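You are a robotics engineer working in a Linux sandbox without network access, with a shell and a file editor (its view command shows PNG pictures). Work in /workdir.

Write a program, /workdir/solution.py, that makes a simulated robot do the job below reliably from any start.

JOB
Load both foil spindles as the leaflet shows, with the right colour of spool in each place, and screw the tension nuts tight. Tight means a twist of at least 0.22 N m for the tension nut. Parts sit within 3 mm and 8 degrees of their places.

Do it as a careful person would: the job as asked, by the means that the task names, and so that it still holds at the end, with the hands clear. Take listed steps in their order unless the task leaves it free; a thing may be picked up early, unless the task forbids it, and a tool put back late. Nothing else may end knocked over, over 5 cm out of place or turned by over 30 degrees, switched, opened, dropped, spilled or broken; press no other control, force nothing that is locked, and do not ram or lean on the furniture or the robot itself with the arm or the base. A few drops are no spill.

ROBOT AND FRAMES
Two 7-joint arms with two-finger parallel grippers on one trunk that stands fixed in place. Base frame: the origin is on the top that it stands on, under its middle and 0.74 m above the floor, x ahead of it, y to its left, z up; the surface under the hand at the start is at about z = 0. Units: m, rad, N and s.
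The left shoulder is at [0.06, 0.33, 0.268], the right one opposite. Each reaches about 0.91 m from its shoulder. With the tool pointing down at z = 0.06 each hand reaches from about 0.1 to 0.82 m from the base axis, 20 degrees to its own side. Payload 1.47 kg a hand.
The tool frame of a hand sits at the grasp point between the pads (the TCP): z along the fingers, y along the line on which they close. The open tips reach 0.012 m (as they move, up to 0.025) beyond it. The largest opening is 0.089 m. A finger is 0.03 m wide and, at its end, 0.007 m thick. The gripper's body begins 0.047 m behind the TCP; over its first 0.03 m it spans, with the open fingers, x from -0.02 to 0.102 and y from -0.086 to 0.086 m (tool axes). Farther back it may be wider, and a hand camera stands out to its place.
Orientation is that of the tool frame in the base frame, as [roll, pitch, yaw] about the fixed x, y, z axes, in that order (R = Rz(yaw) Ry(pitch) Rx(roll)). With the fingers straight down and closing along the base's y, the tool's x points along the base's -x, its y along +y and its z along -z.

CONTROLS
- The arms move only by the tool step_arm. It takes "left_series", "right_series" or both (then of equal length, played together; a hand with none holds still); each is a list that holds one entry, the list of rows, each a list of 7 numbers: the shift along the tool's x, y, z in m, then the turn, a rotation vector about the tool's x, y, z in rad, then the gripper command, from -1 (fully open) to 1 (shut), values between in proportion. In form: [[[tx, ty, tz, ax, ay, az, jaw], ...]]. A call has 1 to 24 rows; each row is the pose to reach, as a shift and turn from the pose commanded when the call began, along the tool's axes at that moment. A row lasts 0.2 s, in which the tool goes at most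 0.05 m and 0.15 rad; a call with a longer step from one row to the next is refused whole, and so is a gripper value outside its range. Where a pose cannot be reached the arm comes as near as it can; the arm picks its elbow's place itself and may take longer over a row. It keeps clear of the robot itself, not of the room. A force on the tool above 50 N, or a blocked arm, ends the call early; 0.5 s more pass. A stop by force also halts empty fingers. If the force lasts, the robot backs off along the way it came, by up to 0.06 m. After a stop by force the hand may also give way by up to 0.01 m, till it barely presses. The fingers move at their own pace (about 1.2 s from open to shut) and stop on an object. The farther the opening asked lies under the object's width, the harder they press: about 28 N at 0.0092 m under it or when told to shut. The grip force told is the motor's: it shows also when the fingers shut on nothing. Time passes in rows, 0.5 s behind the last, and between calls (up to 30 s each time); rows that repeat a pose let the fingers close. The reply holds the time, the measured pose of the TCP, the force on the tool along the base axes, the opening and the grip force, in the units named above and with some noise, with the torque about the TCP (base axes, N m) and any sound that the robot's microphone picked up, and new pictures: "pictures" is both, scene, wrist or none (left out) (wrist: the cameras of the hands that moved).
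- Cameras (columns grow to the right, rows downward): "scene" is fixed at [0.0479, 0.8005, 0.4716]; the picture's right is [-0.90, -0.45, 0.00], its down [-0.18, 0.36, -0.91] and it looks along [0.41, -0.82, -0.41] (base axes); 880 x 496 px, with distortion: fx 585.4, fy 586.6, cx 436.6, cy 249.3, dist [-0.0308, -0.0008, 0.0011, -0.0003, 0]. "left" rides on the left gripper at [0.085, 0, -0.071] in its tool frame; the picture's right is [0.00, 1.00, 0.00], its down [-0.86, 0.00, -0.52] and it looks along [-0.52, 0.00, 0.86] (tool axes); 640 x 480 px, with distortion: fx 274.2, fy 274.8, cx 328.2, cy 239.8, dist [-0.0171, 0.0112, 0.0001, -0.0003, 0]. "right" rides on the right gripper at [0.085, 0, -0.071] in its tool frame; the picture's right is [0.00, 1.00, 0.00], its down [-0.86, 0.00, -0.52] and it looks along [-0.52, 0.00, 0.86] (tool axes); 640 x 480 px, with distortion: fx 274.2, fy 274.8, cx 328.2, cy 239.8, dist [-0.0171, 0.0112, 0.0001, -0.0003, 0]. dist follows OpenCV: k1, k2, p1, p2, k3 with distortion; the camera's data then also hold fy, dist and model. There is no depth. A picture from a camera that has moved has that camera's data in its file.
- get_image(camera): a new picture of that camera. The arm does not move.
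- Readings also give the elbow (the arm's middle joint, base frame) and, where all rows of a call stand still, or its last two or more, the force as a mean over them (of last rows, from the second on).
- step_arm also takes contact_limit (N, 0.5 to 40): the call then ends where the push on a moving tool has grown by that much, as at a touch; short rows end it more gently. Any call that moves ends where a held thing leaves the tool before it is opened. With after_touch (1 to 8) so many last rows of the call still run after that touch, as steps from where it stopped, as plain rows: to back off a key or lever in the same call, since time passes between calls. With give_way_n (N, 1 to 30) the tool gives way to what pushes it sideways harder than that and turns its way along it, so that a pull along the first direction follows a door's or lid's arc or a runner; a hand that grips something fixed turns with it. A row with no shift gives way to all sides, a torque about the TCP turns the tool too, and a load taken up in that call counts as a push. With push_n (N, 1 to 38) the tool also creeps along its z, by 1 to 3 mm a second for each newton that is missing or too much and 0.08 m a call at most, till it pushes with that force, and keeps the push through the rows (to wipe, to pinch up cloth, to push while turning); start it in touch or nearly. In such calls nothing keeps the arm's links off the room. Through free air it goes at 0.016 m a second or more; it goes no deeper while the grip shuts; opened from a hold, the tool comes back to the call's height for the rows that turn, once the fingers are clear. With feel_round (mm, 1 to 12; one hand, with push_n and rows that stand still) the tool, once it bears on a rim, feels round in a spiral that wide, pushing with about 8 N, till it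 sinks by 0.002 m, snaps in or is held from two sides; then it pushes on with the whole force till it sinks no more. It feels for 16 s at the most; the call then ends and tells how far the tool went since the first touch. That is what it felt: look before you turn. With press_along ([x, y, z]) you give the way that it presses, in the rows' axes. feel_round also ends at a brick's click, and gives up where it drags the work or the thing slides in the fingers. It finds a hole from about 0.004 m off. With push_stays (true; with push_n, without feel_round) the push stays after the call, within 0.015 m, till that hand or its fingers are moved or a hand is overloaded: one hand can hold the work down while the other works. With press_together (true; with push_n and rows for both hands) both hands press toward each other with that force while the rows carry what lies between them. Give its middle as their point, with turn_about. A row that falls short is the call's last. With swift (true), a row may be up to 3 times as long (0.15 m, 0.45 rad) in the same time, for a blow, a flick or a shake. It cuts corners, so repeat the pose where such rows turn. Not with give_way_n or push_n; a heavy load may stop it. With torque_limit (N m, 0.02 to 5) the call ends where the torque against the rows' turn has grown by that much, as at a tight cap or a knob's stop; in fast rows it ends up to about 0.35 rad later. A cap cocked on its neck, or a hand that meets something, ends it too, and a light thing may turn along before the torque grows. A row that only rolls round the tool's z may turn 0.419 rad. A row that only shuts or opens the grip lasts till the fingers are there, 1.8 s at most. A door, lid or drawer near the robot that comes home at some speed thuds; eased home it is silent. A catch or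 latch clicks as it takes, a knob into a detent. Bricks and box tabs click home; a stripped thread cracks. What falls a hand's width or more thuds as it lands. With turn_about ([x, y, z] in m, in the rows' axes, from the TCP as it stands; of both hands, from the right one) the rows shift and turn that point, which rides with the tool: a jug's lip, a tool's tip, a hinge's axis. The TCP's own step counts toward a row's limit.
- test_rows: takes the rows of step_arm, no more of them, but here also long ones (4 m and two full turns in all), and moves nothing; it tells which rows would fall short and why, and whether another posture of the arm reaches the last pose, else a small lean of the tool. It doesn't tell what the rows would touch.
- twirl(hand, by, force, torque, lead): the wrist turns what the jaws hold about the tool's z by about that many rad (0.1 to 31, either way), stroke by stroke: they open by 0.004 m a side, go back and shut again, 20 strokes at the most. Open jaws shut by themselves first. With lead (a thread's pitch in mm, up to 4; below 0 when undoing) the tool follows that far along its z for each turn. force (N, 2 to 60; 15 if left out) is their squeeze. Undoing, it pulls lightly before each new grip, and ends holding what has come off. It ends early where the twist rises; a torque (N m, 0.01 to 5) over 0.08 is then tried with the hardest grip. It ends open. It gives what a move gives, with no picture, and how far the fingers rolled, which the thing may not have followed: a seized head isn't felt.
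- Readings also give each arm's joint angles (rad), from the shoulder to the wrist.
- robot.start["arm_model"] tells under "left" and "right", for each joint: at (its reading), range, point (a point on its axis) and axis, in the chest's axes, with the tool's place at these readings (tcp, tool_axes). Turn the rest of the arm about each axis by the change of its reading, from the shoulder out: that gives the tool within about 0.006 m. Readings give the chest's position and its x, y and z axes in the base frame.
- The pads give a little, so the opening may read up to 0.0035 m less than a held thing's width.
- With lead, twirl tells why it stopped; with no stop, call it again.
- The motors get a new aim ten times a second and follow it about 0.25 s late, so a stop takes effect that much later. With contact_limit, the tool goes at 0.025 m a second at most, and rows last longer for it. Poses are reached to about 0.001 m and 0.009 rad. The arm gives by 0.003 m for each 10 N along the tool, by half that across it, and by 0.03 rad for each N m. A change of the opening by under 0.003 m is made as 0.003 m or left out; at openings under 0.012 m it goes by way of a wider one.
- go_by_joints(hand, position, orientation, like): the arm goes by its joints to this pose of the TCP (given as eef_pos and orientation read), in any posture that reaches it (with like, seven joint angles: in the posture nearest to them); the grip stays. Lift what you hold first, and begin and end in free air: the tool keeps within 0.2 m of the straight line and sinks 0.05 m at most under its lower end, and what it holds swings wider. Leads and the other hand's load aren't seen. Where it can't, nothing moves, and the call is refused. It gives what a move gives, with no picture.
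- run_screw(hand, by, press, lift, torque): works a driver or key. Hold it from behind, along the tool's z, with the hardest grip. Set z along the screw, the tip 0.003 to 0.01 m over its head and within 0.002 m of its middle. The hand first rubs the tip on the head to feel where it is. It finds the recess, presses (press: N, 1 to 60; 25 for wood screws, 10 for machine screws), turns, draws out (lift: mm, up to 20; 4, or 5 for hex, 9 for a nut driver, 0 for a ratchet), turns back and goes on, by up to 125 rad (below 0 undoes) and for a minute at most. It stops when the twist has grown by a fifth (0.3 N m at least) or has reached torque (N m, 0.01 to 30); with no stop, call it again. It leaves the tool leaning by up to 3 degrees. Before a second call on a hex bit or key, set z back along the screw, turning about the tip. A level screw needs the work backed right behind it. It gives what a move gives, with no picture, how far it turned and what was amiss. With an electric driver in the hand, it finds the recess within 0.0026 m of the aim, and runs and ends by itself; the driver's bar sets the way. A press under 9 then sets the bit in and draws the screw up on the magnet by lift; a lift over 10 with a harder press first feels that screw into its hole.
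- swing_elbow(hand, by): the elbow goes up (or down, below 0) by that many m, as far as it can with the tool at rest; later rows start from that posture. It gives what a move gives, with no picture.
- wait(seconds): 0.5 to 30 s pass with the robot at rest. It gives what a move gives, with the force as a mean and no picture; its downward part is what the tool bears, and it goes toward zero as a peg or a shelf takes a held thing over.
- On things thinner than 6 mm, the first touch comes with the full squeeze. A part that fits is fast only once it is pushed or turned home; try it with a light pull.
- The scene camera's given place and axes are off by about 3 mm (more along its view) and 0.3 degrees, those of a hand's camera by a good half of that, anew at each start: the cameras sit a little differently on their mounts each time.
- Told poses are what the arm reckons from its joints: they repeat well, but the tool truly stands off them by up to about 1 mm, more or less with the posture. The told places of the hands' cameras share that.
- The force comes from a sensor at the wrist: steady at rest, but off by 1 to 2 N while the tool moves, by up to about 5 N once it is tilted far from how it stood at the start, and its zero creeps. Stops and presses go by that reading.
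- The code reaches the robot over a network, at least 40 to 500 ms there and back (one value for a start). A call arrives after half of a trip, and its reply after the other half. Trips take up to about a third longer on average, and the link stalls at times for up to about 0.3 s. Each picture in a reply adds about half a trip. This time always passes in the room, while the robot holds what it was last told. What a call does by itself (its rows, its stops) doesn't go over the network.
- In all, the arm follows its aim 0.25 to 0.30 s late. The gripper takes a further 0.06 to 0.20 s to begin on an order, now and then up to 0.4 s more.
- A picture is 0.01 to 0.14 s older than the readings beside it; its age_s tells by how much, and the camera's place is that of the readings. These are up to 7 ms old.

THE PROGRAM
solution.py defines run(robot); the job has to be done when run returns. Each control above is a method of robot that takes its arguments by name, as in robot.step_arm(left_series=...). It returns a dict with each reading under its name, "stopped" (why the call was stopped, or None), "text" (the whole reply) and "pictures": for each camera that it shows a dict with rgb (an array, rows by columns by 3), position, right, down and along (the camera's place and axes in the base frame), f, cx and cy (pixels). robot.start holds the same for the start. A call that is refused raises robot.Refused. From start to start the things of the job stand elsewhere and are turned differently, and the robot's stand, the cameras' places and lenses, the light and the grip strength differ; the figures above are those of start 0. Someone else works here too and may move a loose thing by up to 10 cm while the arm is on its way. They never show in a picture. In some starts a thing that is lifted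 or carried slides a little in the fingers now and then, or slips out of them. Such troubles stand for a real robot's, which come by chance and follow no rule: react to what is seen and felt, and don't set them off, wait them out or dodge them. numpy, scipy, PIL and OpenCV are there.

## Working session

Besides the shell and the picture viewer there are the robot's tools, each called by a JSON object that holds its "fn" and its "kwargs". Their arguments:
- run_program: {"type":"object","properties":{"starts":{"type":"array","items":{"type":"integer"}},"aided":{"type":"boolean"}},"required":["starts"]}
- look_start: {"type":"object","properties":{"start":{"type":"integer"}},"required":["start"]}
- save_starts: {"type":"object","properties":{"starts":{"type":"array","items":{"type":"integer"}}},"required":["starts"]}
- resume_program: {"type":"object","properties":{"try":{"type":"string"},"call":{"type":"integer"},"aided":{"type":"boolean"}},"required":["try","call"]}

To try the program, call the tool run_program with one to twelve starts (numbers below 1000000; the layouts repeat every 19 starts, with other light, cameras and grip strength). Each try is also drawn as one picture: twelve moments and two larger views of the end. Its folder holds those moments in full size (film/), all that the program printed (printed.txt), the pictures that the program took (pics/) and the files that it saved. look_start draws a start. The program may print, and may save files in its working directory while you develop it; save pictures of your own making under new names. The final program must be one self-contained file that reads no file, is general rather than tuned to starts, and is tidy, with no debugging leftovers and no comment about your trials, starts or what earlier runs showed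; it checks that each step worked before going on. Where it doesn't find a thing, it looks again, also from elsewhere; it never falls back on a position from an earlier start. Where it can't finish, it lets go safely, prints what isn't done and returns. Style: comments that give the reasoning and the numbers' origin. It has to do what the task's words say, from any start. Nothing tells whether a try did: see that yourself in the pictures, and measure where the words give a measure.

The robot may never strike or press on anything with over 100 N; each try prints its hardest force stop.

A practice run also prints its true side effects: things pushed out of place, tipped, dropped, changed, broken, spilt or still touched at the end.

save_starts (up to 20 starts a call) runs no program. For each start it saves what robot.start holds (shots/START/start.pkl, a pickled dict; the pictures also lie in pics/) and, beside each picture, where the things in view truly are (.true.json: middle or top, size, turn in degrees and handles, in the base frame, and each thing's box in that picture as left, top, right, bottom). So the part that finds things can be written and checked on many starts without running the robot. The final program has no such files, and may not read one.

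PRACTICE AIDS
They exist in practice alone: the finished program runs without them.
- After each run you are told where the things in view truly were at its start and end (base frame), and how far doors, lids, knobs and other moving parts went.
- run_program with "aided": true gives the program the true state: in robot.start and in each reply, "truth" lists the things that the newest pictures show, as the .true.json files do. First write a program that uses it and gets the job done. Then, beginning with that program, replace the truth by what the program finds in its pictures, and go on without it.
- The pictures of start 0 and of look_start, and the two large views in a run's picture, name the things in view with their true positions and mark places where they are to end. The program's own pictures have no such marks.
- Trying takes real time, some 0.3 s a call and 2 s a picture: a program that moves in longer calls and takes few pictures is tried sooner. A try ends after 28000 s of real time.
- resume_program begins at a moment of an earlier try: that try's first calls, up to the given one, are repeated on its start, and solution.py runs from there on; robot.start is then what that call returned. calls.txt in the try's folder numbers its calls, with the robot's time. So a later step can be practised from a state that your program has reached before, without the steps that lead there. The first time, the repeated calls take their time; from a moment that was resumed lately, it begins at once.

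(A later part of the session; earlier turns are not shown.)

```bash
cd /workdir && cat src/40_arm* src/50_control*
```

```text
# --------------------------------------------------------------------------------------
# The arm: kinematics, shape, and finding a free way
# --------------------------------------------------------------------------------------

MAX_OPENING = 0.089
PAD_HALF = 0.015          # half of a finger's width
JOINT_SPARE = 0.08        # near a joint's end the controller swings the elbow far out
TRAVEL_GAP = 0.024        # the hand's least clearance on a way by joints

# The robot's own camera mast (foot, bracket, pole, head), measured in pictures.
MAST = (Rod((0, 0, 0), (0, 0, 0.085), 0.052),
        Box(flat_pose(-0.02, 0, 0, 0.103), (0.096, 0.036, 0.023)),
        Rod((0, 0, 0.1), (-0.165, 0, 0.72), 0.022),
        Box(flat_pose(-0.16, 0, 0, 0.79), (0.08, 0.09, 0.09)))

# Balls that cover the links: (link, x, y, z, radius), from the shoulder with all joints
# at zero. They are generous, since the joint housings bulge sideways.
LINK_BALLS = np.array([
    (1, 0, 0, 0.10, 0.10), (1, 0, 0, 0.19, 0.065), (2, 0.052, 0, 0.293, 0.115),
    (3, -0.02, 0, 0.36, 0.095), (3, -0.025, 0, 0.43, 0.055), (4, -0.025, 0, 0.48, 0.05),
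    (4, -0.025, -0.03, 0.52, 0.05), (4, -0.025, -0.065, 0.57, 0.045),
    (4, -0.025, -0.06, 0.635, 0.052), (5, -0.03, 0, 0.635, 0.052),
    (5, -0.101, 0, 0.625, 0.05), (5, -0.101, 0, 0.665, 0.045), (5, -0.101, 0, 0.70, 0.043)])


def fingertip(opening):
    """How far the tips reach past the TCP. The fingers swing on 55 mm links, which gives
    the stated 12 mm when open and 25 mm at most."""
    out = 0.0355 - (MAX_OPENING - opening) / 2
    return np.sqrt(0.055 ** 2 - out ** 2) - 0.030


def hand_balls(opening):
    """Balls (x, y, z, radius) in the tool frame that trace the hand at this opening.
    Sizes in mm, from the data sheet and from side views of the hand."""
    half, tip = opening / 2 / MM, fingertip(opening) / MM
    balls = []
    for side in (-1, 1):
        for x in (-12, 0, 12):
            balls += [(x, side * (half + 3.5), tip - back, 4) for back in (3.5, 10)]
        for x in (-9, 9):
            balls += [(x, side * (half + 7), tip - back, 8.5) for back in (20, 32, 44)]
        balls += [(0, side * (half + 22), tip - 52, 12), (0, side * (48 + 0.6 * half), tip - 70, 14)]
        balls += [(-46, side * 9, z, 14) for z in (-90, -108)]            # plug box
        balls += [(x, side * 6, z, 9.5)                                   # camera
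                  for x, z in ((83, -80), (94, -74), (88, -88), (99, -82))]
    for z, r in ((-67, 26), (-90, 31), (-115, 35), (-140, 39)):           # body
        balls += [(0, y * (56 - r), z, r) for y in (-1, 0, 1)]
    balls += [(0, y, -163, 15) for y in (-42, 42)]                        # wrist socket
    balls += [(40 + 10 * i, 0, -118.5 + 6.3 * i, 7) for i in range(5)]    # camera's stalk
    return np.array(balls) * MM


class Chain:
    """Kinematics of one arm, for whole arrays of postures at once."""

    def __init__(self, model, chest):
        self.limits = np.array(model["range"]).T + [[JOINT_SPARE], [-JOINT_SPARE]]
        self.points = chest.out(model["point"])
        self.axes = unit(model["axis"]) @ chest.R.T
        self.tool = Pose(chest.out(model["tcp"]),
                         turn(turn_vector(chest.R @ np.transpose(model["tool_axes"]))))
        # Restate the model with all joints at zero, where every axis lies along y or z.
        R, t = self.links(-np.array(model["at"]))
        self.points = np.einsum("ijk,ik->ij", R, self.points) + t
        self.axes = np.round(np.einsum("ijk,ik->ij", R, self.axes))
        self.tool = Pose(R[6] @ self.tool.p + t[6], R[6] @ self.tool.R)
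        self.shoulder = self.points[0]
        foot = self.shoulder * [1, 1, 0]     # the column, and the plugs behind its foot:
        self.column = (Rod(foot, self.shoulder, 0.066),
                       Box(flat_pose(foot[0] - 0.08, foot[1], 0), (0.04, 0.03, 0.055)))

    def links(self, q):
        """Rotation and shift of each of the seven links."""
        R, t, turns, shifts = np.eye(3), np.zeros(3), [], []
        for i, (point, axis) in enumerate(zip(self.points, self.axes)):
            pivot = R @ point + t
            R = R @ turns_about(axis, q[..., i])
            t = pivot - R @ point
            turns.append(R)
            shifts.append(t)
        return np.stack(turns, -3), np.stack(shifts, -2)

    def pose(self, q):
        R, t = self.links(q)
        return Pose(R[..., 6, :, :] @ self.tool.p + t[..., 6, :], R[..., 6, :, :] @ self.tool.R)

    def balls(self, q, hand):
        """Centres and radii of the link balls followed by the given tool-frame balls."""
        R, t = self.links(q)
        link = LINK_BALLS[:, 0].astype(int)
        arm = np.einsum("nbij,bj->nbi", R[:, link], LINK_BALLS[:, 1:4] + self.shoulder)
        tool = self.tool.out(hand[:, :3]) @ R[:, 6].transpose(0, 2, 1) + t[:, 6, None]
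        return np.concatenate([arm + t[:, link], tool], 1), np.r_[LINK_BALLS[:, 4], hand[:, 3]]

    def hiders(self, q):
        """Rods for what the upper arm, the forearm and the hand hide from a camera."""
        R, t = self.links(q)
        joints = [R[i] @ self.points[i] + t[i] for i in (0, 3, 5)] + [self.pose(q).p]
        return [Rod(a, b, 0.06) for a, b in zip(joints, joints[1:])]

    def within_limits(self, q):
        return ((q > self.limits[0]) & (q < self.limits[1])).all(-1)

    def postures(self, pose):
        """All postures that reach a pose, in closed form. The last joint's angle is the
        free choice: it fixes the wrist point, whose distance from the shoulder fixes the
        elbow's angle, and the rest follows with two branches each at wrist and shoulder."""
        def bearing(v):
            return np.arctan2(v[..., 0], v[..., 2])

        upper, fore = self.points[3] - self.shoulder, self.points[4] - self.points[3]
        q7 = np.arange(*self.limits[:, 6], 0.06)
        R6 = pose.R @ self.tool.R.T @ turns_about(self.axes[6], -q7)
        home = self.shoulder - pose.p + R6 @ (self.tool.p - self.points[4])
        home6 = np.einsum("nji,nj->ni", R6, home)
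        sign, found = self.axes[0, 2], []
        with np.errstate(invalid="ignore"):
            bend = (norm(home) ** 2 - upper @ upper - fore @ fore) / (2 * norm(upper) * norm(fore))
            q4 = np.arccos(bend) + bearing(upper) - bearing(fore)
            home4 = -turns_about(self.axes[3], -q4) @ upper - fore
            roll = np.arcsin(-sign * home6[:, 1] / home4[:, 0])
            for q5 in (roll, np.pi - roll):
                home5 = np.einsum("nij,nj->ni", turns_about(self.axes[4], -q5), home4)
                q6 = bearing(home5) - bearing(home6)
                R3 = (R6 @ turns_about(self.axes[5], -q6) @ turns_about(self.axes[4], -q5)
                      @ turns_about(self.axes[3], -q4))
                for s in (1, -1):
                    q1 = sign * np.arctan2(s * R3[:, 1, 2], s * R3[:, 0, 2])
                    q3 = sign * np.arctan2(s * R3[:, 2, 1], -s * R3[:, 2, 0])
                    found.append(np.c_[q1, s * np.arccos(R3[:, 2, 2]), q3, q4, q5, q6, q7])
            q = wrap(np.concatenate(found))
            return q[self.within_limits(q)]

    def follow(self, q, p, R):
        """Postures after a short straight move to the poses (p, R). The controller moves
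        the joints as little as it can, so least-norm steps predict it. Also tells where
        that works without a joint's end or a near-singular swing."""
        start = q
        for _ in range(3):
            L, t = self.links(q)
            tcp = L[:, 6] @ self.tool.p + t[:, 6]
            axes = np.einsum("nijk,ik->nij", L, self.axes)
            pivots = np.einsum("nijk,ik->nij", L, self.points) + t
            J = np.concatenate([np.cross(axes, tcp[:, None] - pivots), axes], 2)
            miss = np.c_[p - tcp, turn_vector(R @ (L[:, 6] @ self.tool.R).transpose(0, 2, 1))]
            gram = J.transpose(0, 2, 1) @ J + 1e-5 * np.eye(6)
            q = q + (J @ np.linalg.solve(gram, miss[..., None]))[..., 0]
        return q, (norm(miss) < 2 * MM) & self.within_limits(q) & (np.abs(q - start).max(1) < 0.3)

    def awkwardness(self, q):
        """A cost that favours a raised elbow and joints far from their ends."""
        R, t = self.links(q)
        elbow = R[:, 2] @ self.points[3] + t[:, 2]
        spare = np.minimum(q - self.limits[0], self.limits[1] - q)
        return (8 * np.maximum(0.5 - elbow[:, 2], 0) + 0.5 * q[:, 2] ** 2 + 0.1 * q[:, 4] ** 2
                + 3 * np.maximum(0.3 - spare, 0).sum(1))


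@dataclass
class Space:
    """The room that one arm has."""
    chain: Chain
    hand: np.ndarray        # balls in the tool frame
    solids: list
    other_arm: tuple        # centres and radii of its balls
    floor: float            # how high the tool should stay on its way

    def gaps(self, q):
        """The gap round each ball in each posture. The links get 15 mm less than they
        have, since their place is only predicted; the table counts only for what lies
        behind the fingers, whose height is always set on purpose."""
        centres, radii = self.chain.balls(q, self.hand)
        links = len(LINK_BALLS)
        gap = np.min([solid.distance(centres) for solid in self.solids], 0)
        behind = np.r_[np.ones(links, bool), self.hand[:, 2] < -0.03]
        gap[:, behind] = np.minimum(gap[:, behind], centres[:, behind, 2])
        # The controller refuses to come near the robot itself, so keep 20 mm more there.
        far, far_radii = self.other_arm
        squared = norm(centres)[..., None] ** 2 + norm(far) ** 2 - 2 * centres @ far.T
        gap = np.minimum(gap, (np.sqrt(np.abs(squared)) - far_radii).min(-1) - 0.02)
        outer, shoulder = centres[:, 6:], self.chain.shoulder
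        own = [solid.distance(outer) for solid in self.chain.column] + [norm(outer - shoulder) - 0.11]
        gap[:, 6:] = np.minimum(gap[:, 6:], np.min(own, 0))
        tool = centres[:, links:]
        for i in (0, 1, 4, 5):
            gap[:, links:] = np.minimum(gap[:, links:], norm(tool - centres[:, i, None]) - radii[i])
        gap[:, :links] -= 0.015
        return gap - radii

    def clearance(self, q):
        return self.gaps(q).min(1)

    def sweep(self, q, paths):
        """Follow straight tool paths (a first and a last pose for each posture) in 20 mm
        steps. Gives the least clearance on each, or -1 where the arm can't follow."""
        p0, p1 = (np.array([path[i].p for path in paths]) for i in (0, 1))
        R, least = np.array([path[1].R for path in paths]), np.inf
        for p in np.linspace(p0, p1, int(norm(p1 - p0).max() / 0.02) + 2):
            q, fine = self.chain.follow(q, p, R)
            least = np.where(fine, np.minimum(least, self.clearance(q)), -1)
        return least

    def roll_room(self, q, sense, sink=0.0):
        """How far the tool can roll about its z from each posture, once lowered by `sink`.
        The whole arm takes part in a roll, and the camera swings round with it."""
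        tool, room, free = self.chain.pose(q), np.zeros(len(q)), np.ones(len(q), bool)
        for angle in np.arange(0, 6, 0.2):
            q, fine = self.chain.follow(q, tool.p - sink * UP, tool.R @ turn(sense * angle * UP))
            free &= (fine & (self.clearance(q) > 5 * MM)) | (angle == 0)
            room[free] = angle
        return room

    def options(self, paths, now, need, enough):
        """Ways to run one of these tool paths, as (cost, index of the path, posture at its
        start), best first. Clearance must be `need`, and is rewarded up to `enough`."""
        index, postures, costs = [], [], []
        for i, path in enumerate(paths):
            q = self.chain.postures(path[0])
            cost = self.chain.awkwardness(q) + 0.25 * np.abs(q - now).max(1)
            for _ in range(4):      # the best few postures that really differ
                if len(q) == 0 or cost.min() > 5:
                    break
                best = q[cost.argmin()]
                index.append(i)
                postures.append(best)
                costs.append(cost.min())
                other = np.abs(q - best).max(1) > 0.6
                q, cost = q[other], cost[other]
        if not index:
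            return []
        least = self.sweep(np.array(postures), [paths[i] for i in index])
        costs = np.array(costs) + 3 * np.maximum(enough - least, 0) / (enough - need)
        return [(costs[k], index[k], postures[k]) for k in np.argsort(costs) if least[k] >= need]

    def route(self, start, goal, rng):
        """Postures to pass through from start to goal: straight in joint space where that
        is free, else by two random trees that grow toward each other (RRT-connect)."""
        ends = np.array([start, goal])
        end_gaps = np.minimum(self.gaps(ends) - 2 * MM, TRAVEL_GAP / 2)
        floor = min(self.chain.pose(ends).p[:, 2].min() - 0.01, self.floor)

        def free(a, b):
            q = np.linspace(a, b, int(np.abs(b - a).max() / 0.04) + 2)
            # An end may lie closer to something than TRAVEL_GAP; the demand rises from there.
            away = np.abs(q[:, None] - ends).max(2, keepdims=True)
            demand = np.minimum((end_gaps + 0.05 * away).min(1), TRAVEL_GAP)
            demand[:, :len(LINK_BALLS)] = np.minimum(end_gaps.min(0), 0)[:len(LINK_BALLS)]
            return (self.chain.pose(q).p[:, 2].min() > floor
                    and all((self.gaps(q[k::4]) >= demand[k::4]).all()
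                            for k in (0, 2, 1, 3) if k < len(q)))

        def trace(tree, k):
            return [] if k is None else trace(tree, tree[k][1]) + [tree[k][0]]

        def nearest(tree, q):
            return int(np.argmin([norm((node - q) * [2, 2, 1.5, 1.5, 1, 1, 0.5]) for node, _ in tree]))

        if free(start, goal):
            return [goal]
        trees = [[(start, None)], [(goal, None)]]
        for attempt in range(600):
            tree, facing = trees[attempt % 2], trees[1 - attempt % 2]
            # Draw near the direct way, ever wider, with a bias that lifts the hand.
            aim = start + rng.uniform() * (goal - start) + rng.normal(0, 0.15 + attempt / 300, 7)
            aim[[1, 3]] -= rng.uniform(0, 0.5, 2)
            k = nearest(tree, aim)
            step = np.clip(aim, *self.chain.limits) - tree[k][0]
            new = tree[k][0] + step * min(1, rng.uniform(0.3, 1.5) / np.abs(step).max())
            if not free(tree[k][0], new):
                continue
            tree.append((new, k))
            k = nearest(facing, new)
            if free(new, facing[k][0]):
                way = trace(tree, len(tree) - 1) + trace(facing, k)[::-1]
                way, short = (way[::-1] if attempt % 2 else way), []
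                while len(way) > 1:
                    skip = next(j for j in range(len(way) - 1, 0, -1)
                                if j == 1 or free(way[0], way[j]))
                    way = way[skip:]
                    short.append(way[0])
                return short
        return None

    def legs(self, a, b, longest):
        """Split a straight way in joint space until each piece keeps well inside what
        go_by_joints allows (0.2 m off the straight line, 0.05 m under the lower end)."""
        p = self.chain.pose(np.linspace(a, b, 11)).p
        bulge = norm(p - np.linspace(p[0], p[-1], 11)).max()
        if bulge < 0.12 and p[:, 2].min() > p[[0, -1], 2].min() - 0.03 and np.abs(b - a).max() < longest:
            return [b]
        return self.legs(a, (a + b) / 2, longest) + self.legs((a + b) / 2, b, longest)


# --------------------------------------------------------------------------------------
# Driving an arm
# --------------------------------------------------------------------------------------

class Trouble(Exception):
    """A step did not work; the caller looks again and decides what to try next."""


class Arm:
    """One arm: its latest readings, and moves given as poses in the base frame."""

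    def __init__(self, robot, side):
        self.robot, self.side, self.reply = robot, side, robot.start
        chest = Pose(np.array(self.reply["chest position"]), np.transpose(self.reply["chest axes"]))
        self.chain = Chain(self.reply["arm_model"][side], chest)
        self.aim = self.pose            # rows count from the pose last commanded
        self.opening = MAX_OPENING      # the opening last commanded
        self.held = None                # the part in the hand, with its pose in the tool frame
        self.mounts = []                # measurements of the camera's pose in the tool frame

    def read(self, name):
        return np.array(self.reply[f"{self.side}_{name}"], float)

    @property
    def pose(self):
        return Pose(self.read("eef_pos"),
                    Rotation.from_euler("xyz", self.read("orientation")).as_matrix())

    @property
    def joints(self):
        return self.read("joint angles")

    @property
    def width(self):
        return float(self.read("gripper_width"))

    def grips(self, kind):
        """Whether the opening fits this kind; it may read 3.5 mm less, as the pads give."""
        return -4 * MM < self.width - 2 * kind.radius < 2 * MM

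    def view(self, hiders):
        """The picture in the last reply, or else a new one, taken at rest."""
        if self.side not in (self.reply.get("pictures") or {}):
            self.move(rest=1, pictures="wrist")
        picture, tool = self.reply["pictures"][self.side], self.pose
        # The told place of the camera is about 2 mm off, too much for a 1 mm fit. The open
        # fingers show where it truly sits on the hand.
        if self.width > MAX_OPENING - MM or not self.mounts:
            told = View(picture)
            fingers = fit(told, Fingers, tool, freedom(0.005 * tool.R.T), pull=0.01)
            self.mounts.append(fingers.pose.inverse() @ told.camera)
        return View(picture, tool @ self.mount, Fingers.hiders(tool, self.width) + hiders)

    @property
    def mount(self):
        return Pose(np.median([mount.p for mount in self.mounts], 0),
                    Rotation.from_matrix([mount.R for mount in self.mounts]).mean().as_matrix())

    def move(self, *targets, step=0.04, swing=0.13, rest=0, **options):
        """Go straight through the target poses, `step` metres and `swing` radians a row at
        most, and stand still for `rest` rows. Tells whether it got there unstopped."""
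        poses, at = [], self.aim
        for target in targets:
            count = int(max(norm(target.p - at.p) / step,
                            norm(turn_vector(at.R.T @ target.R)) / swing)) + 1
            poses += [at.toward(target, k / count) for k in range(1, count + 1)]
            at = target
        poses += [at] * rest
        for first in range(0, len(poses), 24):
            rows = [(*self.aim.into(pose.p), *turn_vector(self.aim.R.T @ pose.R), self.opening)
                    for pose in poses[first:first + 24]]
            if not self.play(rows, **options):
                return False
        return True

    def play(self, rows, **options):
        """Run rows of a shift, a turn and an opening. Tells whether they ran unstopped."""
        series = [[*map(float, row[:6]), float(1 - 2 * row[6] / MAX_OPENING)] for row in rows]
        self.reply = self.robot.step_arm(**{f"{self.side}_series": [series]}, **options)
        if self.reply["stopped"] or "push_n" in options:
            self.aim = self.pose
        else:
            self.aim = self.aim @ Pose(np.array(rows[-1][:3]), turn(rows[-1][3:6]))
            self.opening = rows[-1][6]
        return not self.reply["stopped"]

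    def roll(self, angle, rate=0.4, lead=0.0, then=None, **options):
        """Roll about the tool's z, going ahead by `lead` a turn, and `then` set the opening."""
        angles = np.linspace(0, angle, int(abs(angle) / rate) + 2)[1:]
        rows = [(0, 0, lead * a / (2 * np.pi), 0, 0, a, self.opening) for a in angles]
        return self.play(rows if then is None else [*rows, (*rows[-1][:6], then)], **options)

    def shift(self, by, **options):
        return self.move(self.aim.shifted(by), **options)

    def set_opening(self, opening):
        self.opening = opening
        self.move(rest=1)

    def go(self, q):
        """Go to a posture by joints."""
        target = self.chain.pose(q)
        self.reply = self.robot.go_by_joints(
            hand=self.side, position=target.p.tolist(), like=q.tolist(),
            orientation=Rotation.from_matrix(target.R).as_euler("xyz").tolist())
        self.aim = self.pose if self.reply["stopped"] else target
```

```bash
cd /workdir && cat src/55_holds* && head -c 22000 src/60_job*
```

```text
# --------------------------------------------------------------------------------------
# Ways to hold a part
# --------------------------------------------------------------------------------------

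# The fingers always close level, across a part's rim. The hand may lean: then a spindle
# passes in front of the gripper's body, and a part can be led much farther down it. Beyond
# -45 degrees the camera would meet the table, beyond 62 the plug box.
LEANS = np.radians([33, 0, 58, 17, 46, -30, -43])
LEAN_RANGE = np.radians([-45, 62])
SLACK = 0.018       # the fingers open this much wider than the part


def end_tilt(slant, tilt):
    """A hold keeps its `slant`, the sum of the hand's lean and the part's tilt toward the
    same heading. Gives the sign of a tilt at which the hand's lean is usable, or None."""
    usable = [t for t in (tilt, -tilt) if LEAN_RANGE[0] < wrap(slant - t) < LEAN_RANGE[1]]
    return min(usable, key=lambda t: abs(wrap(slant - t)), default=None)


def slant_of(held):
    return np.arctan2(held.pose.R[0, 2], -held.pose.R[2, 2])


def design_hold(kind, slant, tilts):
    """The part in the tool frame, placed so that the pads cover its rim well (18 mm of it
    are enough) and no deeper than that needs, while their corners stay 1.5 mm over
    whatever bears the part at each of the tilts."""
    R, tip = np.diag([1, -1, -1]) @ turn([0, slant, 0]), fingertip(2 * kind.radius)
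    middles = lattice(-0.04, 0.04, 0, 0.05, 0.5 * MM).reshape(-1, 3)[:, [0, 2, 1]]
    rim = middles[:, None] + np.linspace(*kind.rim, 20)[:, None] * R[:, 2]
    inside = np.minimum(PAD_HALF - MM - np.abs(rim[..., 0]), tip - rim[..., 2])
    covered = np.clip(inside / (4 * MM), 0, 1).mean(1) * np.ptp(kind.rim)
    merit = np.minimum(covered, 0.018) + 0.03 * middles[:, 2] - 0.005 * np.abs(middles[:, 0])
    for tilt in tilts:
        up = R @ attitude(0, tilt)[2]
        corner = tip * up[2] - PAD_HALF * abs(up[0]) - middles @ up
        bearing = (kind.rim * np.cos(tilt)).min() if upright(tilt) else -kind.depth(tilt)
        merit[corner < bearing + 1.5 * MM] = -1
    return Part(kind, Pose(middles[merit.argmax()], R))


def ways_to_take(part, tilt):
    """Holds with which a part can be taken as it lies and brought to this tilt, each with
    the poses of the part's frame that fit the hold; a standing part has one per heading."""
    x, y, _ = part.pose.R[:, 2]
    forms = [(HEADINGS, part.tilt)]
    if not upright(part.tilt):
        forms = [([np.arctan2(y, x)], part.tilt), ([np.arctan2(-y, -x)], -part.tilt)]
        forms += [(heading, start + np.pi) for heading, start in forms if part.kind.two_way]
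    for lean, (headings, start) in product(LEANS, forms):
        end = end_tilt(lean + start, tilt)
        if end is not None:
            yield (design_hold(part.kind, lean + start, (start, end)),
                   [Pose(part.pose.p, attitude(heading, start)) for heading in headings])


def ways_to_leave(held, point, tilt):
    """The poses in which a held part can be left at this point with this tilt."""
    end = end_tilt(slant_of(held), tilt)
    return [] if end is None else [Pose(point, attitude(heading, end)) for heading in HEADINGS]


def lowest_on_spindle(held, place):
    """How low the middle of a part can be led before the hand nears the spindle's tip."""
    balls = hand_balls(2 * held.kind.radius)
    centres = (place @ held.pose.inverse()).out(balls[:, :3]) - place.p
    reach = balls[:, 3] + 6 * MM
    over = (norm(centres[:, :2]) < reach + Stand.SHAFT) & (balls[:, 2] < -0.05)    # not the fingers
    return Stand.TIP - (centres[:, 2] - reach)[over].min(initial=1.0)


# --------------------------------------------------------------------------------------
# The job
# --------------------------------------------------------------------------------------

# The leaflet's steps: what goes on the left and the right spindle, seen from the stand's
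# front, and its tilt. The lower end cones point their hubs up, the upper ones down.
LEAFLET = ((DISC, DISC, 0), (CONE, CONE, 0), (GOLD, BLUE, 0), (DOUBLE, DOUBLE, 0),
           (RED, SILVER, 0), (CONE, CONE, np.pi), (SPRING, SPRING, 0), (NUT, NUT, 0))

HOVER = 0.06            # from this high the camera shows a part clear of the fingers
OVER_TIP = 0.015        # a part that has slid in the fingers still clears the spindle
LONGEST_FALL = 0.025    # a part may slide down the last bit of its spindle by itself
SEAT_TOLERANCE = 0.0025     # the arm is good to 1 mm, and so is the part's place in the hand
TOUCH = 5               # newtons: well over the 2 N by which the force is off in a move
LOOKOUT = 0.34          # the tool's height for a survey; the leaflet's top is at 0.27
NUT_START = 0.163       # the underside of a nut that is set on its stud
PITCH = 0.00125         # of the M8 stud
TRIES = 12              # per part; a move by somebody else or a set-down each cost one


@dataclass
class Seat:
    """The place of one part: its spindle, its tilt and the height of its middle."""
    kind: Kind
    spindle: int
    tilt: float
    height: float

    def __str__(self):
        return f"{self.kind.name} on the {('left', 'right')[self.spindle]} spindle"


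def seats():
    """All places in the leaflet's order. Rims bear on rims, and hubs vanish in the spools."""
    tops = [Stand.TOP, Stand.TOP]
    for *kinds, tilt in LEAFLET:
        for spindle, kind in enumerate(kinds):
            low, high = np.sort(kind.rim * np.cos(tilt))
            yield Seat(kind, spindle, tilt, NUT_START + NUT.height / 2 if kind is NUT else tops[spindle] - low)
            tops[spindle] += high - low


@dataclass
class Approach:
    """A way for an arm to come straight down to a place: `held` is the part in the tool
    frame, `place` its pose in the room, and `posture` the arm's at the top."""
    cost: float
    arm: Arm
    held: Part
    place: Pose
    posture: np.ndarray


class Job:
    def __init__(self, robot):
        self.robot, self.room = robot, Room()
        self.arms = [Arm(robot, side) for side in HANDS]
        self.rng = np.random.default_rng(0)
        self.parking = {}       # where each arm waits while the other works

    # ---- Getting about ----

    def other(self, arm):
        return self.arms[arm is self.arms[0]]

    def space(self, arm, hand, work=None, other_at=None):
        """The room for an arm. The other arm is taken to be parked unless told otherwise."""
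        other = self.other(arm)
        centres, radii = other.chain.balls((self.parking[other] if other_at is None else other_at)[None],
                                           hand_balls(MAX_OPENING)[::3])
        shoulder = other.chain.shoulder
        solids = [*MAST, *other.chain.column, Rod(shoulder - 0.09 * UP, shoulder + 0.06 * UP, 0.13),
                  self.room.table.walls([shoulder, arm.chain.shoulder]), *self.room.obstacles(work)]
        return Space(arm.chain, hand, solids, (centres[0], radii), 0.08 if self.room.furnished else LOOKOUT)

    def present_space(self, arm):
        hand = hand_balls(arm.width)
        if arm.held:
            hand = np.r_[hand, [[*arm.held.pose.p, np.hypot(arm.held.kind.radius, arm.held.kind.height / 2)]]]
        return self.space(arm, hand, other_at=self.other(arm).joints)

    def travel(self, arm, goal):
        """Go to a posture on a free way. Where the robot refuses a leg or ends it in another
        posture, the rest is planned anew, in shorter legs."""
        for longest in (4.0, 1.5, 0.6):
            space = self.present_space(arm)
            way = space.route(arm.joints, goal, self.rng)
            if way is None:
                raise Trouble(f"no free way for the {arm.side} arm")
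            for q in [q for a, b in zip([arm.joints, *way], way) for q in space.legs(a, b, longest)]:
                try:
                    arm.go(q)
                except self.robot.Refused:
                    break
                self.check_grip(arm)
                if arm.reply["stopped"]:
                    raise Trouble(arm.reply["stopped"])
                if np.abs(arm.joints - q).max() > 0.5:
                    break
            else:
                return
        raise Trouble(f"the {arm.side} arm did not reach its posture")

    def park(self, arm):
        if np.abs(arm.joints - self.parking[arm]).max() > 0.2:
            self.travel(arm, self.parking[arm])

    def choose_parking(self, arm):
        """A folded posture with the fingers down, as far as can be from the stand and the
        other arm, without crowding a wall."""
        q = np.array([[q1, q2, 0, q4, 0, np.pi - q2 - q4, 0] for q1, q2, q4 in product(
            np.linspace(-1.6, 1.6, 17), (-0.3, -0.55, -0.8), (1.8, 2.0, 2.2, 2.4))])
        other, tools = self.other(arm), arm.chain.pose(q).p
        upright_arm = np.array([0, 0, 0, 0, 0, 0, 0.0])
        clearance = self.space(arm, hand_balls(MAX_OPENING), other_at=upright_arm).clearance(q)
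        away = norm(tools - self.room.stand.p) + norm(tools - other.chain.shoulder)
        return q[np.argmax(30 * np.minimum(clearance, 0.02) + away - 9 * (tools[:, 2] < 0.25))]

    # ---- Looking ----

    def hiders(self, arm):
        other = self.other(arm)
        return [*MAST, *arm.chain.column, *other.chain.column, *other.chain.hiders(other.joints)]

    def look(self, arm):
        """A picture from the hand, which also tells how a held part sits in the fingers."""
        view, held = arm.view(self.hiders(arm)), arm.held
        if held:
            # Between the pads a part can only slide in their plane or turn about their normal.
            x, y, z = arm.pose.R.T
            for slide, swing in ((0.003, 0.05), (0.012, 0.35)):
                match = fit_part(view, held.kind, arm.pose @ held.pose,
                                 freedom([slide * x, 0.0007 * y, slide * z], [swing * y]))
                if match.score > max(FOUND, 0.85 * held.evidence):
                    break
            if match.score > 0.3:
                held.pose = arm.pose.inverse() @ match.pose
            view.hiders.append(Part(held.kind, arm.pose @ held.pose).solid)
        return view

    def survey_from(self, arm):
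        view = self.look(arm)
        self.room.survey(view)
        self.room.watch(view)
        return view

    def lookouts(self, arm, places, worth):
        """Postures high over the table, each with the worth of what its camera would show."""
        space, shoulder = self.present_space(arm), arm.chain.shoulder
        for _ in range(50):
            spot = shoulder + self.rng.uniform(0.2, 0.62) * level(self.rng.uniform(-np.pi, np.pi))
            tool = Pose(np.r_[spot[:2], LOOKOUT], tool_axes(self.rng.choice(HEADINGS), self.rng.uniform(0, 0.7)))
            q = arm.chain.postures(tool)
            if len(q):
                effort = arm.chain.awkwardness(q) + 0.4 * np.abs(q - arm.joints).max(1)
                q = q[effort.argmin()]
                if space.clearance(q[None])[0] > 0.012:
                    view = View(self.robot.start["pictures"][arm.side], tool @ arm.mount,
                                Fingers.hiders(tool, arm.width) + self.hiders(arm))
                    yield worth[self.shown(view, places)].sum() / (3 + effort.min()), arm, q

    def shown(self, view, places):
        return view.shows(places, self.room.leaflet()) & (norm(places - view.camera.p) < SIGHT - 0.04)

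    def search(self, done, near=None, views=()):
        """Look from ever new places until `done`. Each is chosen to show as much as it can of
        what has been seen least, above all near a given point."""
        views = list(views)
        for _ in range(12):
            if done(views):
                return
            places = self.room.table.places(0.03, beyond=0.03).reshape(-1, 3)
            worth = 0.25 ** sum((self.shown(view, places) for view in views), np.zeros(len(places)))
            if near is not None:
                worth *= np.exp(-norm((places - near)[:, :2]) / 0.2)
            choices = [choice for arm in self.arms for choice in self.lookouts(arm, places, worth)]
            for _, arm, q in sorted(choices, key=lambda choice: -choice[0])[:4]:
                if self.present_space(arm).route(arm.joints, q, self.rng):
                    self.travel(arm, q)
                    views.append(self.survey_from(arm))
                    break

    def first_survey(self):
        """Find the table, the stand, the leaflet and all sixteen parts."""
        def done(views):
            parts = [part.kind for part in self.room.loose]
            return len(views) >= 6 and all(parts.count(kind) >= wanted.count(kind) for kind in KINDS)

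        wanted = [seat.kind for seat in seats()]
        self.search(done, views=[self.survey_from(arm) for arm in self.arms])
        if not self.room.furnished:
            raise Trouble("the stand or the leaflet was not found")
        self.parking = {arm: self.choose_parking(arm) for arm in self.arms}

    # ---- Planning ----

    def path(self, held, place):
        """The tool's first and last pose on its way straight down to a place, and how far
        the part has yet to go from there."""
        tool, rise, fall = place @ held.pose.inverse(), HOVER, 0.0
        if self.room.spindle_at(place.p) is not None:
            rise = max(Stand.TIP + OVER_TIP + held.kind.height / 2 - place.p[2], 0.025)
            fall = max(lowest_on_spindle(held, place) - place.p[2], 0.0)
        return (tool.shifted(rise * UP), tool.shifted(fall * UP)), fall

    def work_space(self, arm, held, place):
        return self.space(arm, hand_balls(2 * held.kind.radius + SLACK), work=place.p)

    def approach(self, arm, held, places, now, longest_fall=0.0):
        """The best way down to one of these places, or None."""
        if not places:
            return None
        paths, falls = zip(*(self.path(held, place) for place in places))
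        if falls[0] > longest_fall:
            return None
        options = self.work_space(arm, held, places[0]).options(paths, now, need=0.004, enough=0.016)
        if not options:
            return None
        # A little chance in the choice, so that a second try differs from the first.
        cost, index, posture = min(options, key=lambda option: option[0] + self.rng.uniform(0, self.doubt))
        return Approach(cost + 20 * falls[0] + self.rng.uniform(0, self.doubt), arm, held, places[index], posture)

    def approach_seat(self, arm, held, seat, now):
        point = self.room.foot(seat.spindle) + seat.height * UP
        return self.approach(arm, held, ways_to_leave(held, point, seat.tilt), now, LONGEST_FALL)

    def approach_table(self, arm, held, tilt, now):
        """A way to set a part down in a free place that both arms reach well."""
        spots = self.room.table.places(0.02, beyond=-0.08).reshape(-1, 3)
        solids = [*MAST, *self.room.obstacles()]
        free = np.min([solid.distance(spots + z * UP) for solid in solids for z in (0, 0.1, 0.2)], 0)
        stretch = np.max([norm(spots - each.chain.shoulder * [1, 1, 0]) for each in self.arms], 0)
        merit = (3 * np.minimum(free, 0.09) - np.maximum(stretch, 0.5)
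                 + self.rng.uniform(0, 0.05 * self.doubt, len(spots)))
        for _ in range(4):
            spot = spots[merit.argmax()]
            found = self.approach(arm, held, ways_to_leave(held, spot + held.kind.depth(tilt) * UP, tilt), now)
            if found:
                return found
            merit[norm(spots - spot) < 0.06] = -9
        return None

    @staticmethod
    def tilts_toward(seat):
        return sorted(seat.kind.rests(), key=lambda tilt: abs(tilt - seat.tilt))

    def best_pick(self, parts, tilt, onward):
        """The best way to take one of the parts such that `onward` finds a way to leave it."""
        best = None
        for part in parts:
            for held, places in ways_to_take(part, tilt):
                for arm in self.arms:
                    pick = self.approach(arm, held, places, arm.joints)
                    put = pick and (not best or pick.cost < best.cost) and onward(arm, held, pick.posture)
                    if put and (not best or pick.cost + put.cost < best.cost):
                        best, pick.cost = pick, pick.cost + put.cost
                if best and best.cost < 1.5:    # easy postures with full clearance
                    return best
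        return best

    def plan_pick(self, parts, seat):
        """Take a part so that it can go straight to its seat; failing that, so that it can
        be set down where the other arm reaches it, or turned nearer to the right way up."""
        pick = self.best_pick(parts, seat.tilt, lambda arm, held, q: self.approach_seat(arm, held, seat, q))
        for tilt in self.tilts_toward(seat):
            pick = pick or self.best_pick(parts, tilt, lambda arm, held, q: self.approach_table(arm, held, tilt, q))
        return pick

    # ---- Taking and leaving ----

    def check_grip(self, arm):
        if arm.held and not arm.grips(arm.held.kind):
            kind, arm.held, self.last_seen = arm.held.kind, None, arm.pose.p
            self.room.tumbled.add(kind)
            arm.set_opening(2 * kind.radius + SLACK)
            raise Trouble(f"the {kind.name} is not in the fingers")

    def go_over(self, approach):
        """Bring the hand to the top of an approach, and look from there."""
        self.park(self.other(approach.arm))
        self.travel(approach.arm, approach.posture)
        return self.look(approach.arm)

    def confirm(self, arm, held, place):
        """The path for a place that has just been measured, if the arm can run it from here."""
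        path, fall = self.path(held, place)
        if self.work_space(arm, held, place).sweep(arm.joints[None], [path])[0] < 0 or fall > 1.2 * LONGEST_FALL:
            raise Trouble(f"the way down for the {held.kind.name} is not free")
        return path

    def pick(self, approach):
        arm, held, place, room = approach.arm, approach.held, approach.place, self.room
        kind, self.last_seen = held.kind, place.p
        view = self.go_over(approach)
        # This close look replaces what was known of the part: somebody may have moved it.
        room.loose = [part for part in room.loose if norm(part.pose.p - place.p) > 0.01]
        room.watch(view)
        for part in room.loose:
            agree = part.pose.R[:, 2] @ place.R[:, 2]
            if part.kind is kind and norm(part.pose.p - place.p) < 0.015 and (
                    abs(agree) if kind.two_way else agree) > 0.9:
                break
        else:
            raise Trouble(f"the {kind.name} is not as it was seen before")
        place = Pose(part.pose.p, turn_onto(place.R[:, 2], np.sign(agree) * part.pose.R[:, 2]) @ place.R)
        top, low = self.confirm(arm, held, place)
        arm.opening = 2 * kind.radius + SLACK
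        arm.move(top)
        try:
            if not arm.move(low, step=0.005, contact_limit=TOUCH, pictures="wrist"):
                raise Trouble(f"the fingers met something over the {kind.name}")
            match = fit_part(self.look(arm), kind, place, on_table(0.006))
            if match.score < 0.3 or norm(match.pose.p - place.p) > 0.005:
                raise Trouble(f"the {kind.name} is no longer between the fingers")
            middle = arm.pose.into(match.pose.p) * [1, 0, 1]      # shutting centres it
            arm.set_opening(0)
            room.loose.remove(part)
            arm.held = Part(kind, Pose(middle, held.pose.R), match.score)
            self.check_grip(arm)
        finally:
            arm.move(top, step=0.02)
        self.check_grip(arm)

    def let_go(self, arm):
        kind, arm.held = arm.held.kind, None
        arm.set_opening(2 * kind.radius + SLACK)

    def set_down(self, arm, tilts):
        """Leave the held part on the table, at the first of these tilts that can be done."""
        approach = next(filter(None, (self.approach_table(arm, arm.held, tilt, arm.joints) for tilt in tilts)), None)
        if not approach:
            raise Trouble(f"there is no place to set the {arm.held.kind.name} down")
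        held, place = arm.held, approach.place
        self.room.watch(self.go_over(approach))
        if any(part.solid.distance(place.p) < held.kind.radius + 0.005 for part in self.room.loose):
            raise Trouble("the place for setting down is taken")
        top, low = self.confirm(arm, held, place)
        arm.move(top)
        try:
            arm.move(low.shifted(-0.001 * UP), step=0.005, contact_limit=TOUCH)
            self.check_grip(arm)
            self.let_go(arm)
            self.room.loose.append(Part(held.kind, place))
        finally:
            arm.move(top)

    def lower(self, arm, height):
        """Lead the held part down its spindle until the tool is at this height. Where it
        lands on the tip, the shaft's shoulder or a hub, it feels round for the way on."""
        for _ in range(4):
            arm.shift((height - 0.001 - arm.aim.p[2]) * UP, step=0.005, contact_limit=TOUCH)
            self.check_grip(arm)
            stuck_at = arm.pose.p[2]
            if stuck_at < height + SEAT_TOLERANCE:
                return
            arm.move(rest=2, push_n=6, feel_round=4, press_along=(-UP @ arm.aim.R).tolist())
            self.check_grip(arm)
            if arm.pose.p[2] > stuck_at - 0.0015:
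                break
        raise Trouble(f"the {arm.held.kind.name} sticks {(arm.pose.p[2] - height) / MM:.0f} mm over its seat")

    def thread(self, approach, seat):
        """Put the held part on its spindle. Part and plate are measured in one picture, so
        most of the camera's and the arm's errors drop out."""
        arm, held = approach.arm, approach.held
        if not self.room.measure_stand(self.go_over(approach)):
            self.search(lambda views: views and self.room.measure_stand(views[-1]), near=self.room.stand.p)
            raise Trouble("the stand was not where it had been")
        place = Pose(self.room.foot(seat.spindle) + seat.height * UP, approach.place.R)
        top, low = self.confirm(arm, held, place)
        arm.move(top, top.shifted(-0.01 * UP), rest=1)
        try:
            self.check_grip(arm)
            self.lower(arm, low.p[2])
            self.let_go(arm)
        finally:
            arm.shift((top.p[2] - arm.aim.p[2]) * UP, rest=1, pictures="wrist")

    def seated(self, arm, seat):
        """Whether the hand's camera shows the part in its seat."""
        view, room = self.look(arm), self.room
        room.measure_stand(view)
        place = Pose(room.foot(seat.spindle) + seat.height * UP, attitude(0, seat.tilt))
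        shaft = Rod(room.foot(seat.spindle), room.foot(seat.spindle) + Stand.TIP * UP, Stand.SHAFT)
        match = fit_part(view, seat.kind, place, freedom(np.diag([0.002, 0.002, 0.012])), [shaft])
        if match.score < 0.3 or abs(match.pose.p[2] - seat.height) > 0.006:
            return False
        room.stacks[seat.spindle].append(Part(seat.kind, place))
        return True

    def fetch(self, seat):
        """Get a part for this seat into a hand. Parts that are the right way up come first."""
        def candidates():
            parts = [part for part in self.room.loose if part.kind is seat.kind]
            return [part for part in parts if abs(part.tilt - seat.tilt) < 0.1] or parts

        if not candidates():
            self.search(lambda views: candidates(), near=self.last_seen)
        if not candidates():
            self.room.tumbled.add(seat.kind)
            raise Trouble(f"no {seat.kind.name} is to be seen")
        approach = self.plan_pick(candidates(), seat)
        if not approach:
            self.search(lambda views: len(views) > 1, near=candidates()[0].pose.p)
            raise Trouble(f"no way to take the {seat.kind.name}")
        self.pick(approach)

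    def load(self, seat):
        """One try at filling a seat, from whatever state the last try left."""
        if not any(arm.held for arm in self.arms):
            self.fetch(seat)
        arm = next(arm for arm in self.arms if arm.held)
        approach = self.approach_seat(arm, arm.held, seat, arm.joints)
        if not approach:
            self.set_down(arm, self.tilts_toward(seat))
            raise Trouble(f"the {seat.kind.name} needs another grip")
        self.thread(approach, seat)
        if not self.seated(arm, seat):
            raise Trouble(f"the {seat} is not to be seen in its place")

    # ---- The nuts ----

    def approach_nut(self, held, point):
        """The way down to a nut that leaves the longest stroke for turning it."""
        places, best = ways_to_leave(held, point, 0), None
        paths = [self.path(held, place)[0] for place in places]
        for arm in self.arms:
            space = self.work_space(arm, held, places[0])
            options = space.options(paths, arm.joints, need=0.004, enough=0.016)[:12]
            if options:
                q, sink = np.array([option[2] for option in options]), paths[0][0].p[2] - paths[0][1].p[2]
                strokes = space.roll_room(q, 1, sink) + space.roll_room(q, -1, sink)
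                for (cost, index, posture), stroke in zip(options, strokes):
                    cost += 12 / (stroke + 0.1) + self.rng.uniform(0, self.doubt)
                    if stroke > 0.7 and (not best or cost < best.cost):
                        best = Approach(cost, arm, held, places[index], posture)
        if not best:
            raise Trouble("no room to turn the nut")
        return best

    def screw(self, seat):
        """Run a nut down its stud with a light gr
```

```bash
cd /workdir && tail -c +22001 src/60_job*; cat dev/rec.py dev/sub.py
```

```text
ip, then tighten it with the full one."""
        nut = self.room.stacks[seat.spindle][-1]
        held = Part(NUT, Pose(np.array([0, 0, fingertip(2 * NUT.radius) - 0.005]), np.diag([1.0, -1, -1])))
        approach = self.approach_nut(held, nut.pose.p)
        arm = approach.arm
        view = self.go_over(approach)
        self.room.measure_stand(view)
        match = fit_part(view, NUT, nut.pose, on_table(0.003))
        if match.score < 0.3:
            raise Trouble("the nut is not to be seen on its stud")
        place = Pose(match.pose.p, approach.place.R)
        top, low = self.confirm(arm, held, place)
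        space, width = self.work_space(arm, held, place), 2 * NUT.radius
        arm.opening = width + 0.011
        arm.move(top)
        try:
            if not arm.move(low, step=0.005, contact_limit=TOUCH):
                raise Trouble("the fingers met something over the nut")
            turned, free = 0.0, True
            while free and turned < 55:
                arm.roll(-space.roll_room(arm.joints[None], -1)[0], then=width - 0.0045)
                before = arm.aim
                stroke = space.roll_room(arm.joints[None], 1)[0]
                if stroke < 0.5:
                    raise Trouble("no room to turn the nut")
                free = arm.roll(stroke, lead=PITCH, then=width + 0.011, torque_limit=0.15)
                turned += stroke if free else turn_vector(before.R.T @ arm.aim.R)[2] % (2 * np.pi)
            nut.pose = nut.pose.shifted(-turned * PITCH / (2 * np.pi) * UP)
            print("turned", turned)
            for torque in (0.33, 0.26):
                arm.set_opening(width + 0.011)
                arm.roll(-min(space.roll_room(arm.joints[None], -1)[0], 0.8), then=0)
                if not arm.roll(0.6, rate=0.025, torque_limit=torque):
                    break
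            else:
                raise Trouble("the nut does not get tight")
        finally:
            arm.set_opening(width + SLACK)
            arm.shift((top.p[2] - arm.aim.p[2]) * UP, rest=1, pictures="wrist")

    # ---- All together ----

    def persist(self, step, seat):
        for attempt in range(TRIES):
            self.doubt = 0.05 + 0.4 * attempt
            try:
                return step(seat)
            except (Trouble, self.robot.Refused) as trouble:
                print(f"{seat}: {trouble}")
        raise Trouble(f"gave up on the {seat}")

    def run(self):
        self.last_seen, self.doubt = None, 0.05
        todo = list(seats())
        try:
            self.first_survey()
            while todo:
                self.persist(self.load, todo[0])
                if todo[0].kind is NUT:
                    self.persist(self.screw, todo[0])
                todo.pop(0)
        except Trouble as trouble:
            print(f"Stopping: {trouble}. Not done: {', '.join(map(str, todo))}.")
        for arm in self.parking:
            try:
                if arm.held:
                    self.set_down(arm, arm.held.kind.rests())
                self.park(arm)
            except (Trouble, self.robot.Refused) as trouble:
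                print(f"While clearing the {arm.side} hand: {trouble}")


def run(robot):
    Job(robot).run()

import pickle as _pickle, builtins as _builtins
class _Rec:
    """Practice only: records every call and reply."""
    def __init__(s,robot):
        s._r=robot; s.start=robot.start; s.Refused=robot.Refused; s._f=open('log.pkl','wb'); s._n=-1; s._put('start',{},robot.start)
    def _put(s,name,kw,r):
        r=dict(r); s._n+=1; s._t=r.get('time_s',0)
        if r.get('pictures'): r['pictures']={c:{**{k:v for k,v in p.items() if k!='rgb'},'sum':int(p['rgb'].astype('int64').sum())} for c,p in r['pictures'].items()}
        _pickle.dump((name,kw,r),s._f); s._f.flush()
    def __getattr__(s,name):
        def f(**kw):
            if s._t>_LIMIT: raise _Enough()
            try: r=getattr(s._r,name)(**kw)
            except s.Refused as e: s._put(name,kw,{'refused':str(e)}); raise
            s._put(name,kw,r); return r
        return f
class _Enough(BaseException): pass
_run=run
def run(robot):
    global print
    rec=_Rec(robot)
    def print(*a): _builtins.print(f"[{rec._n}]",*a)
    try: _run(rec)
    except _Enough: print('cut off')
def sub(f,a,b):
    f='/workdir/'+f if not f.startswith('/') else f
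    s=open(f).read(); assert s.count(a)==1,(f,a,s.count(a)); open(f,'w').write(s.replace(a,b))
G,T,V,F,A,C,H,J=['src/%s.py'%n for n in '10_geometry 20_things 30_view 35_find 40_arm 50_control 55_holds 60_job'.split()]
def between(f,a,b,new):
    f='/workdir/'+f; s=open(f).read(); assert s.count(a)==1,(a,s.count(a)); i=s.index(a); j=s.index(b,i+1) if b else len(s); open(f,'w').write(s[:i]+new+s[j:])
```

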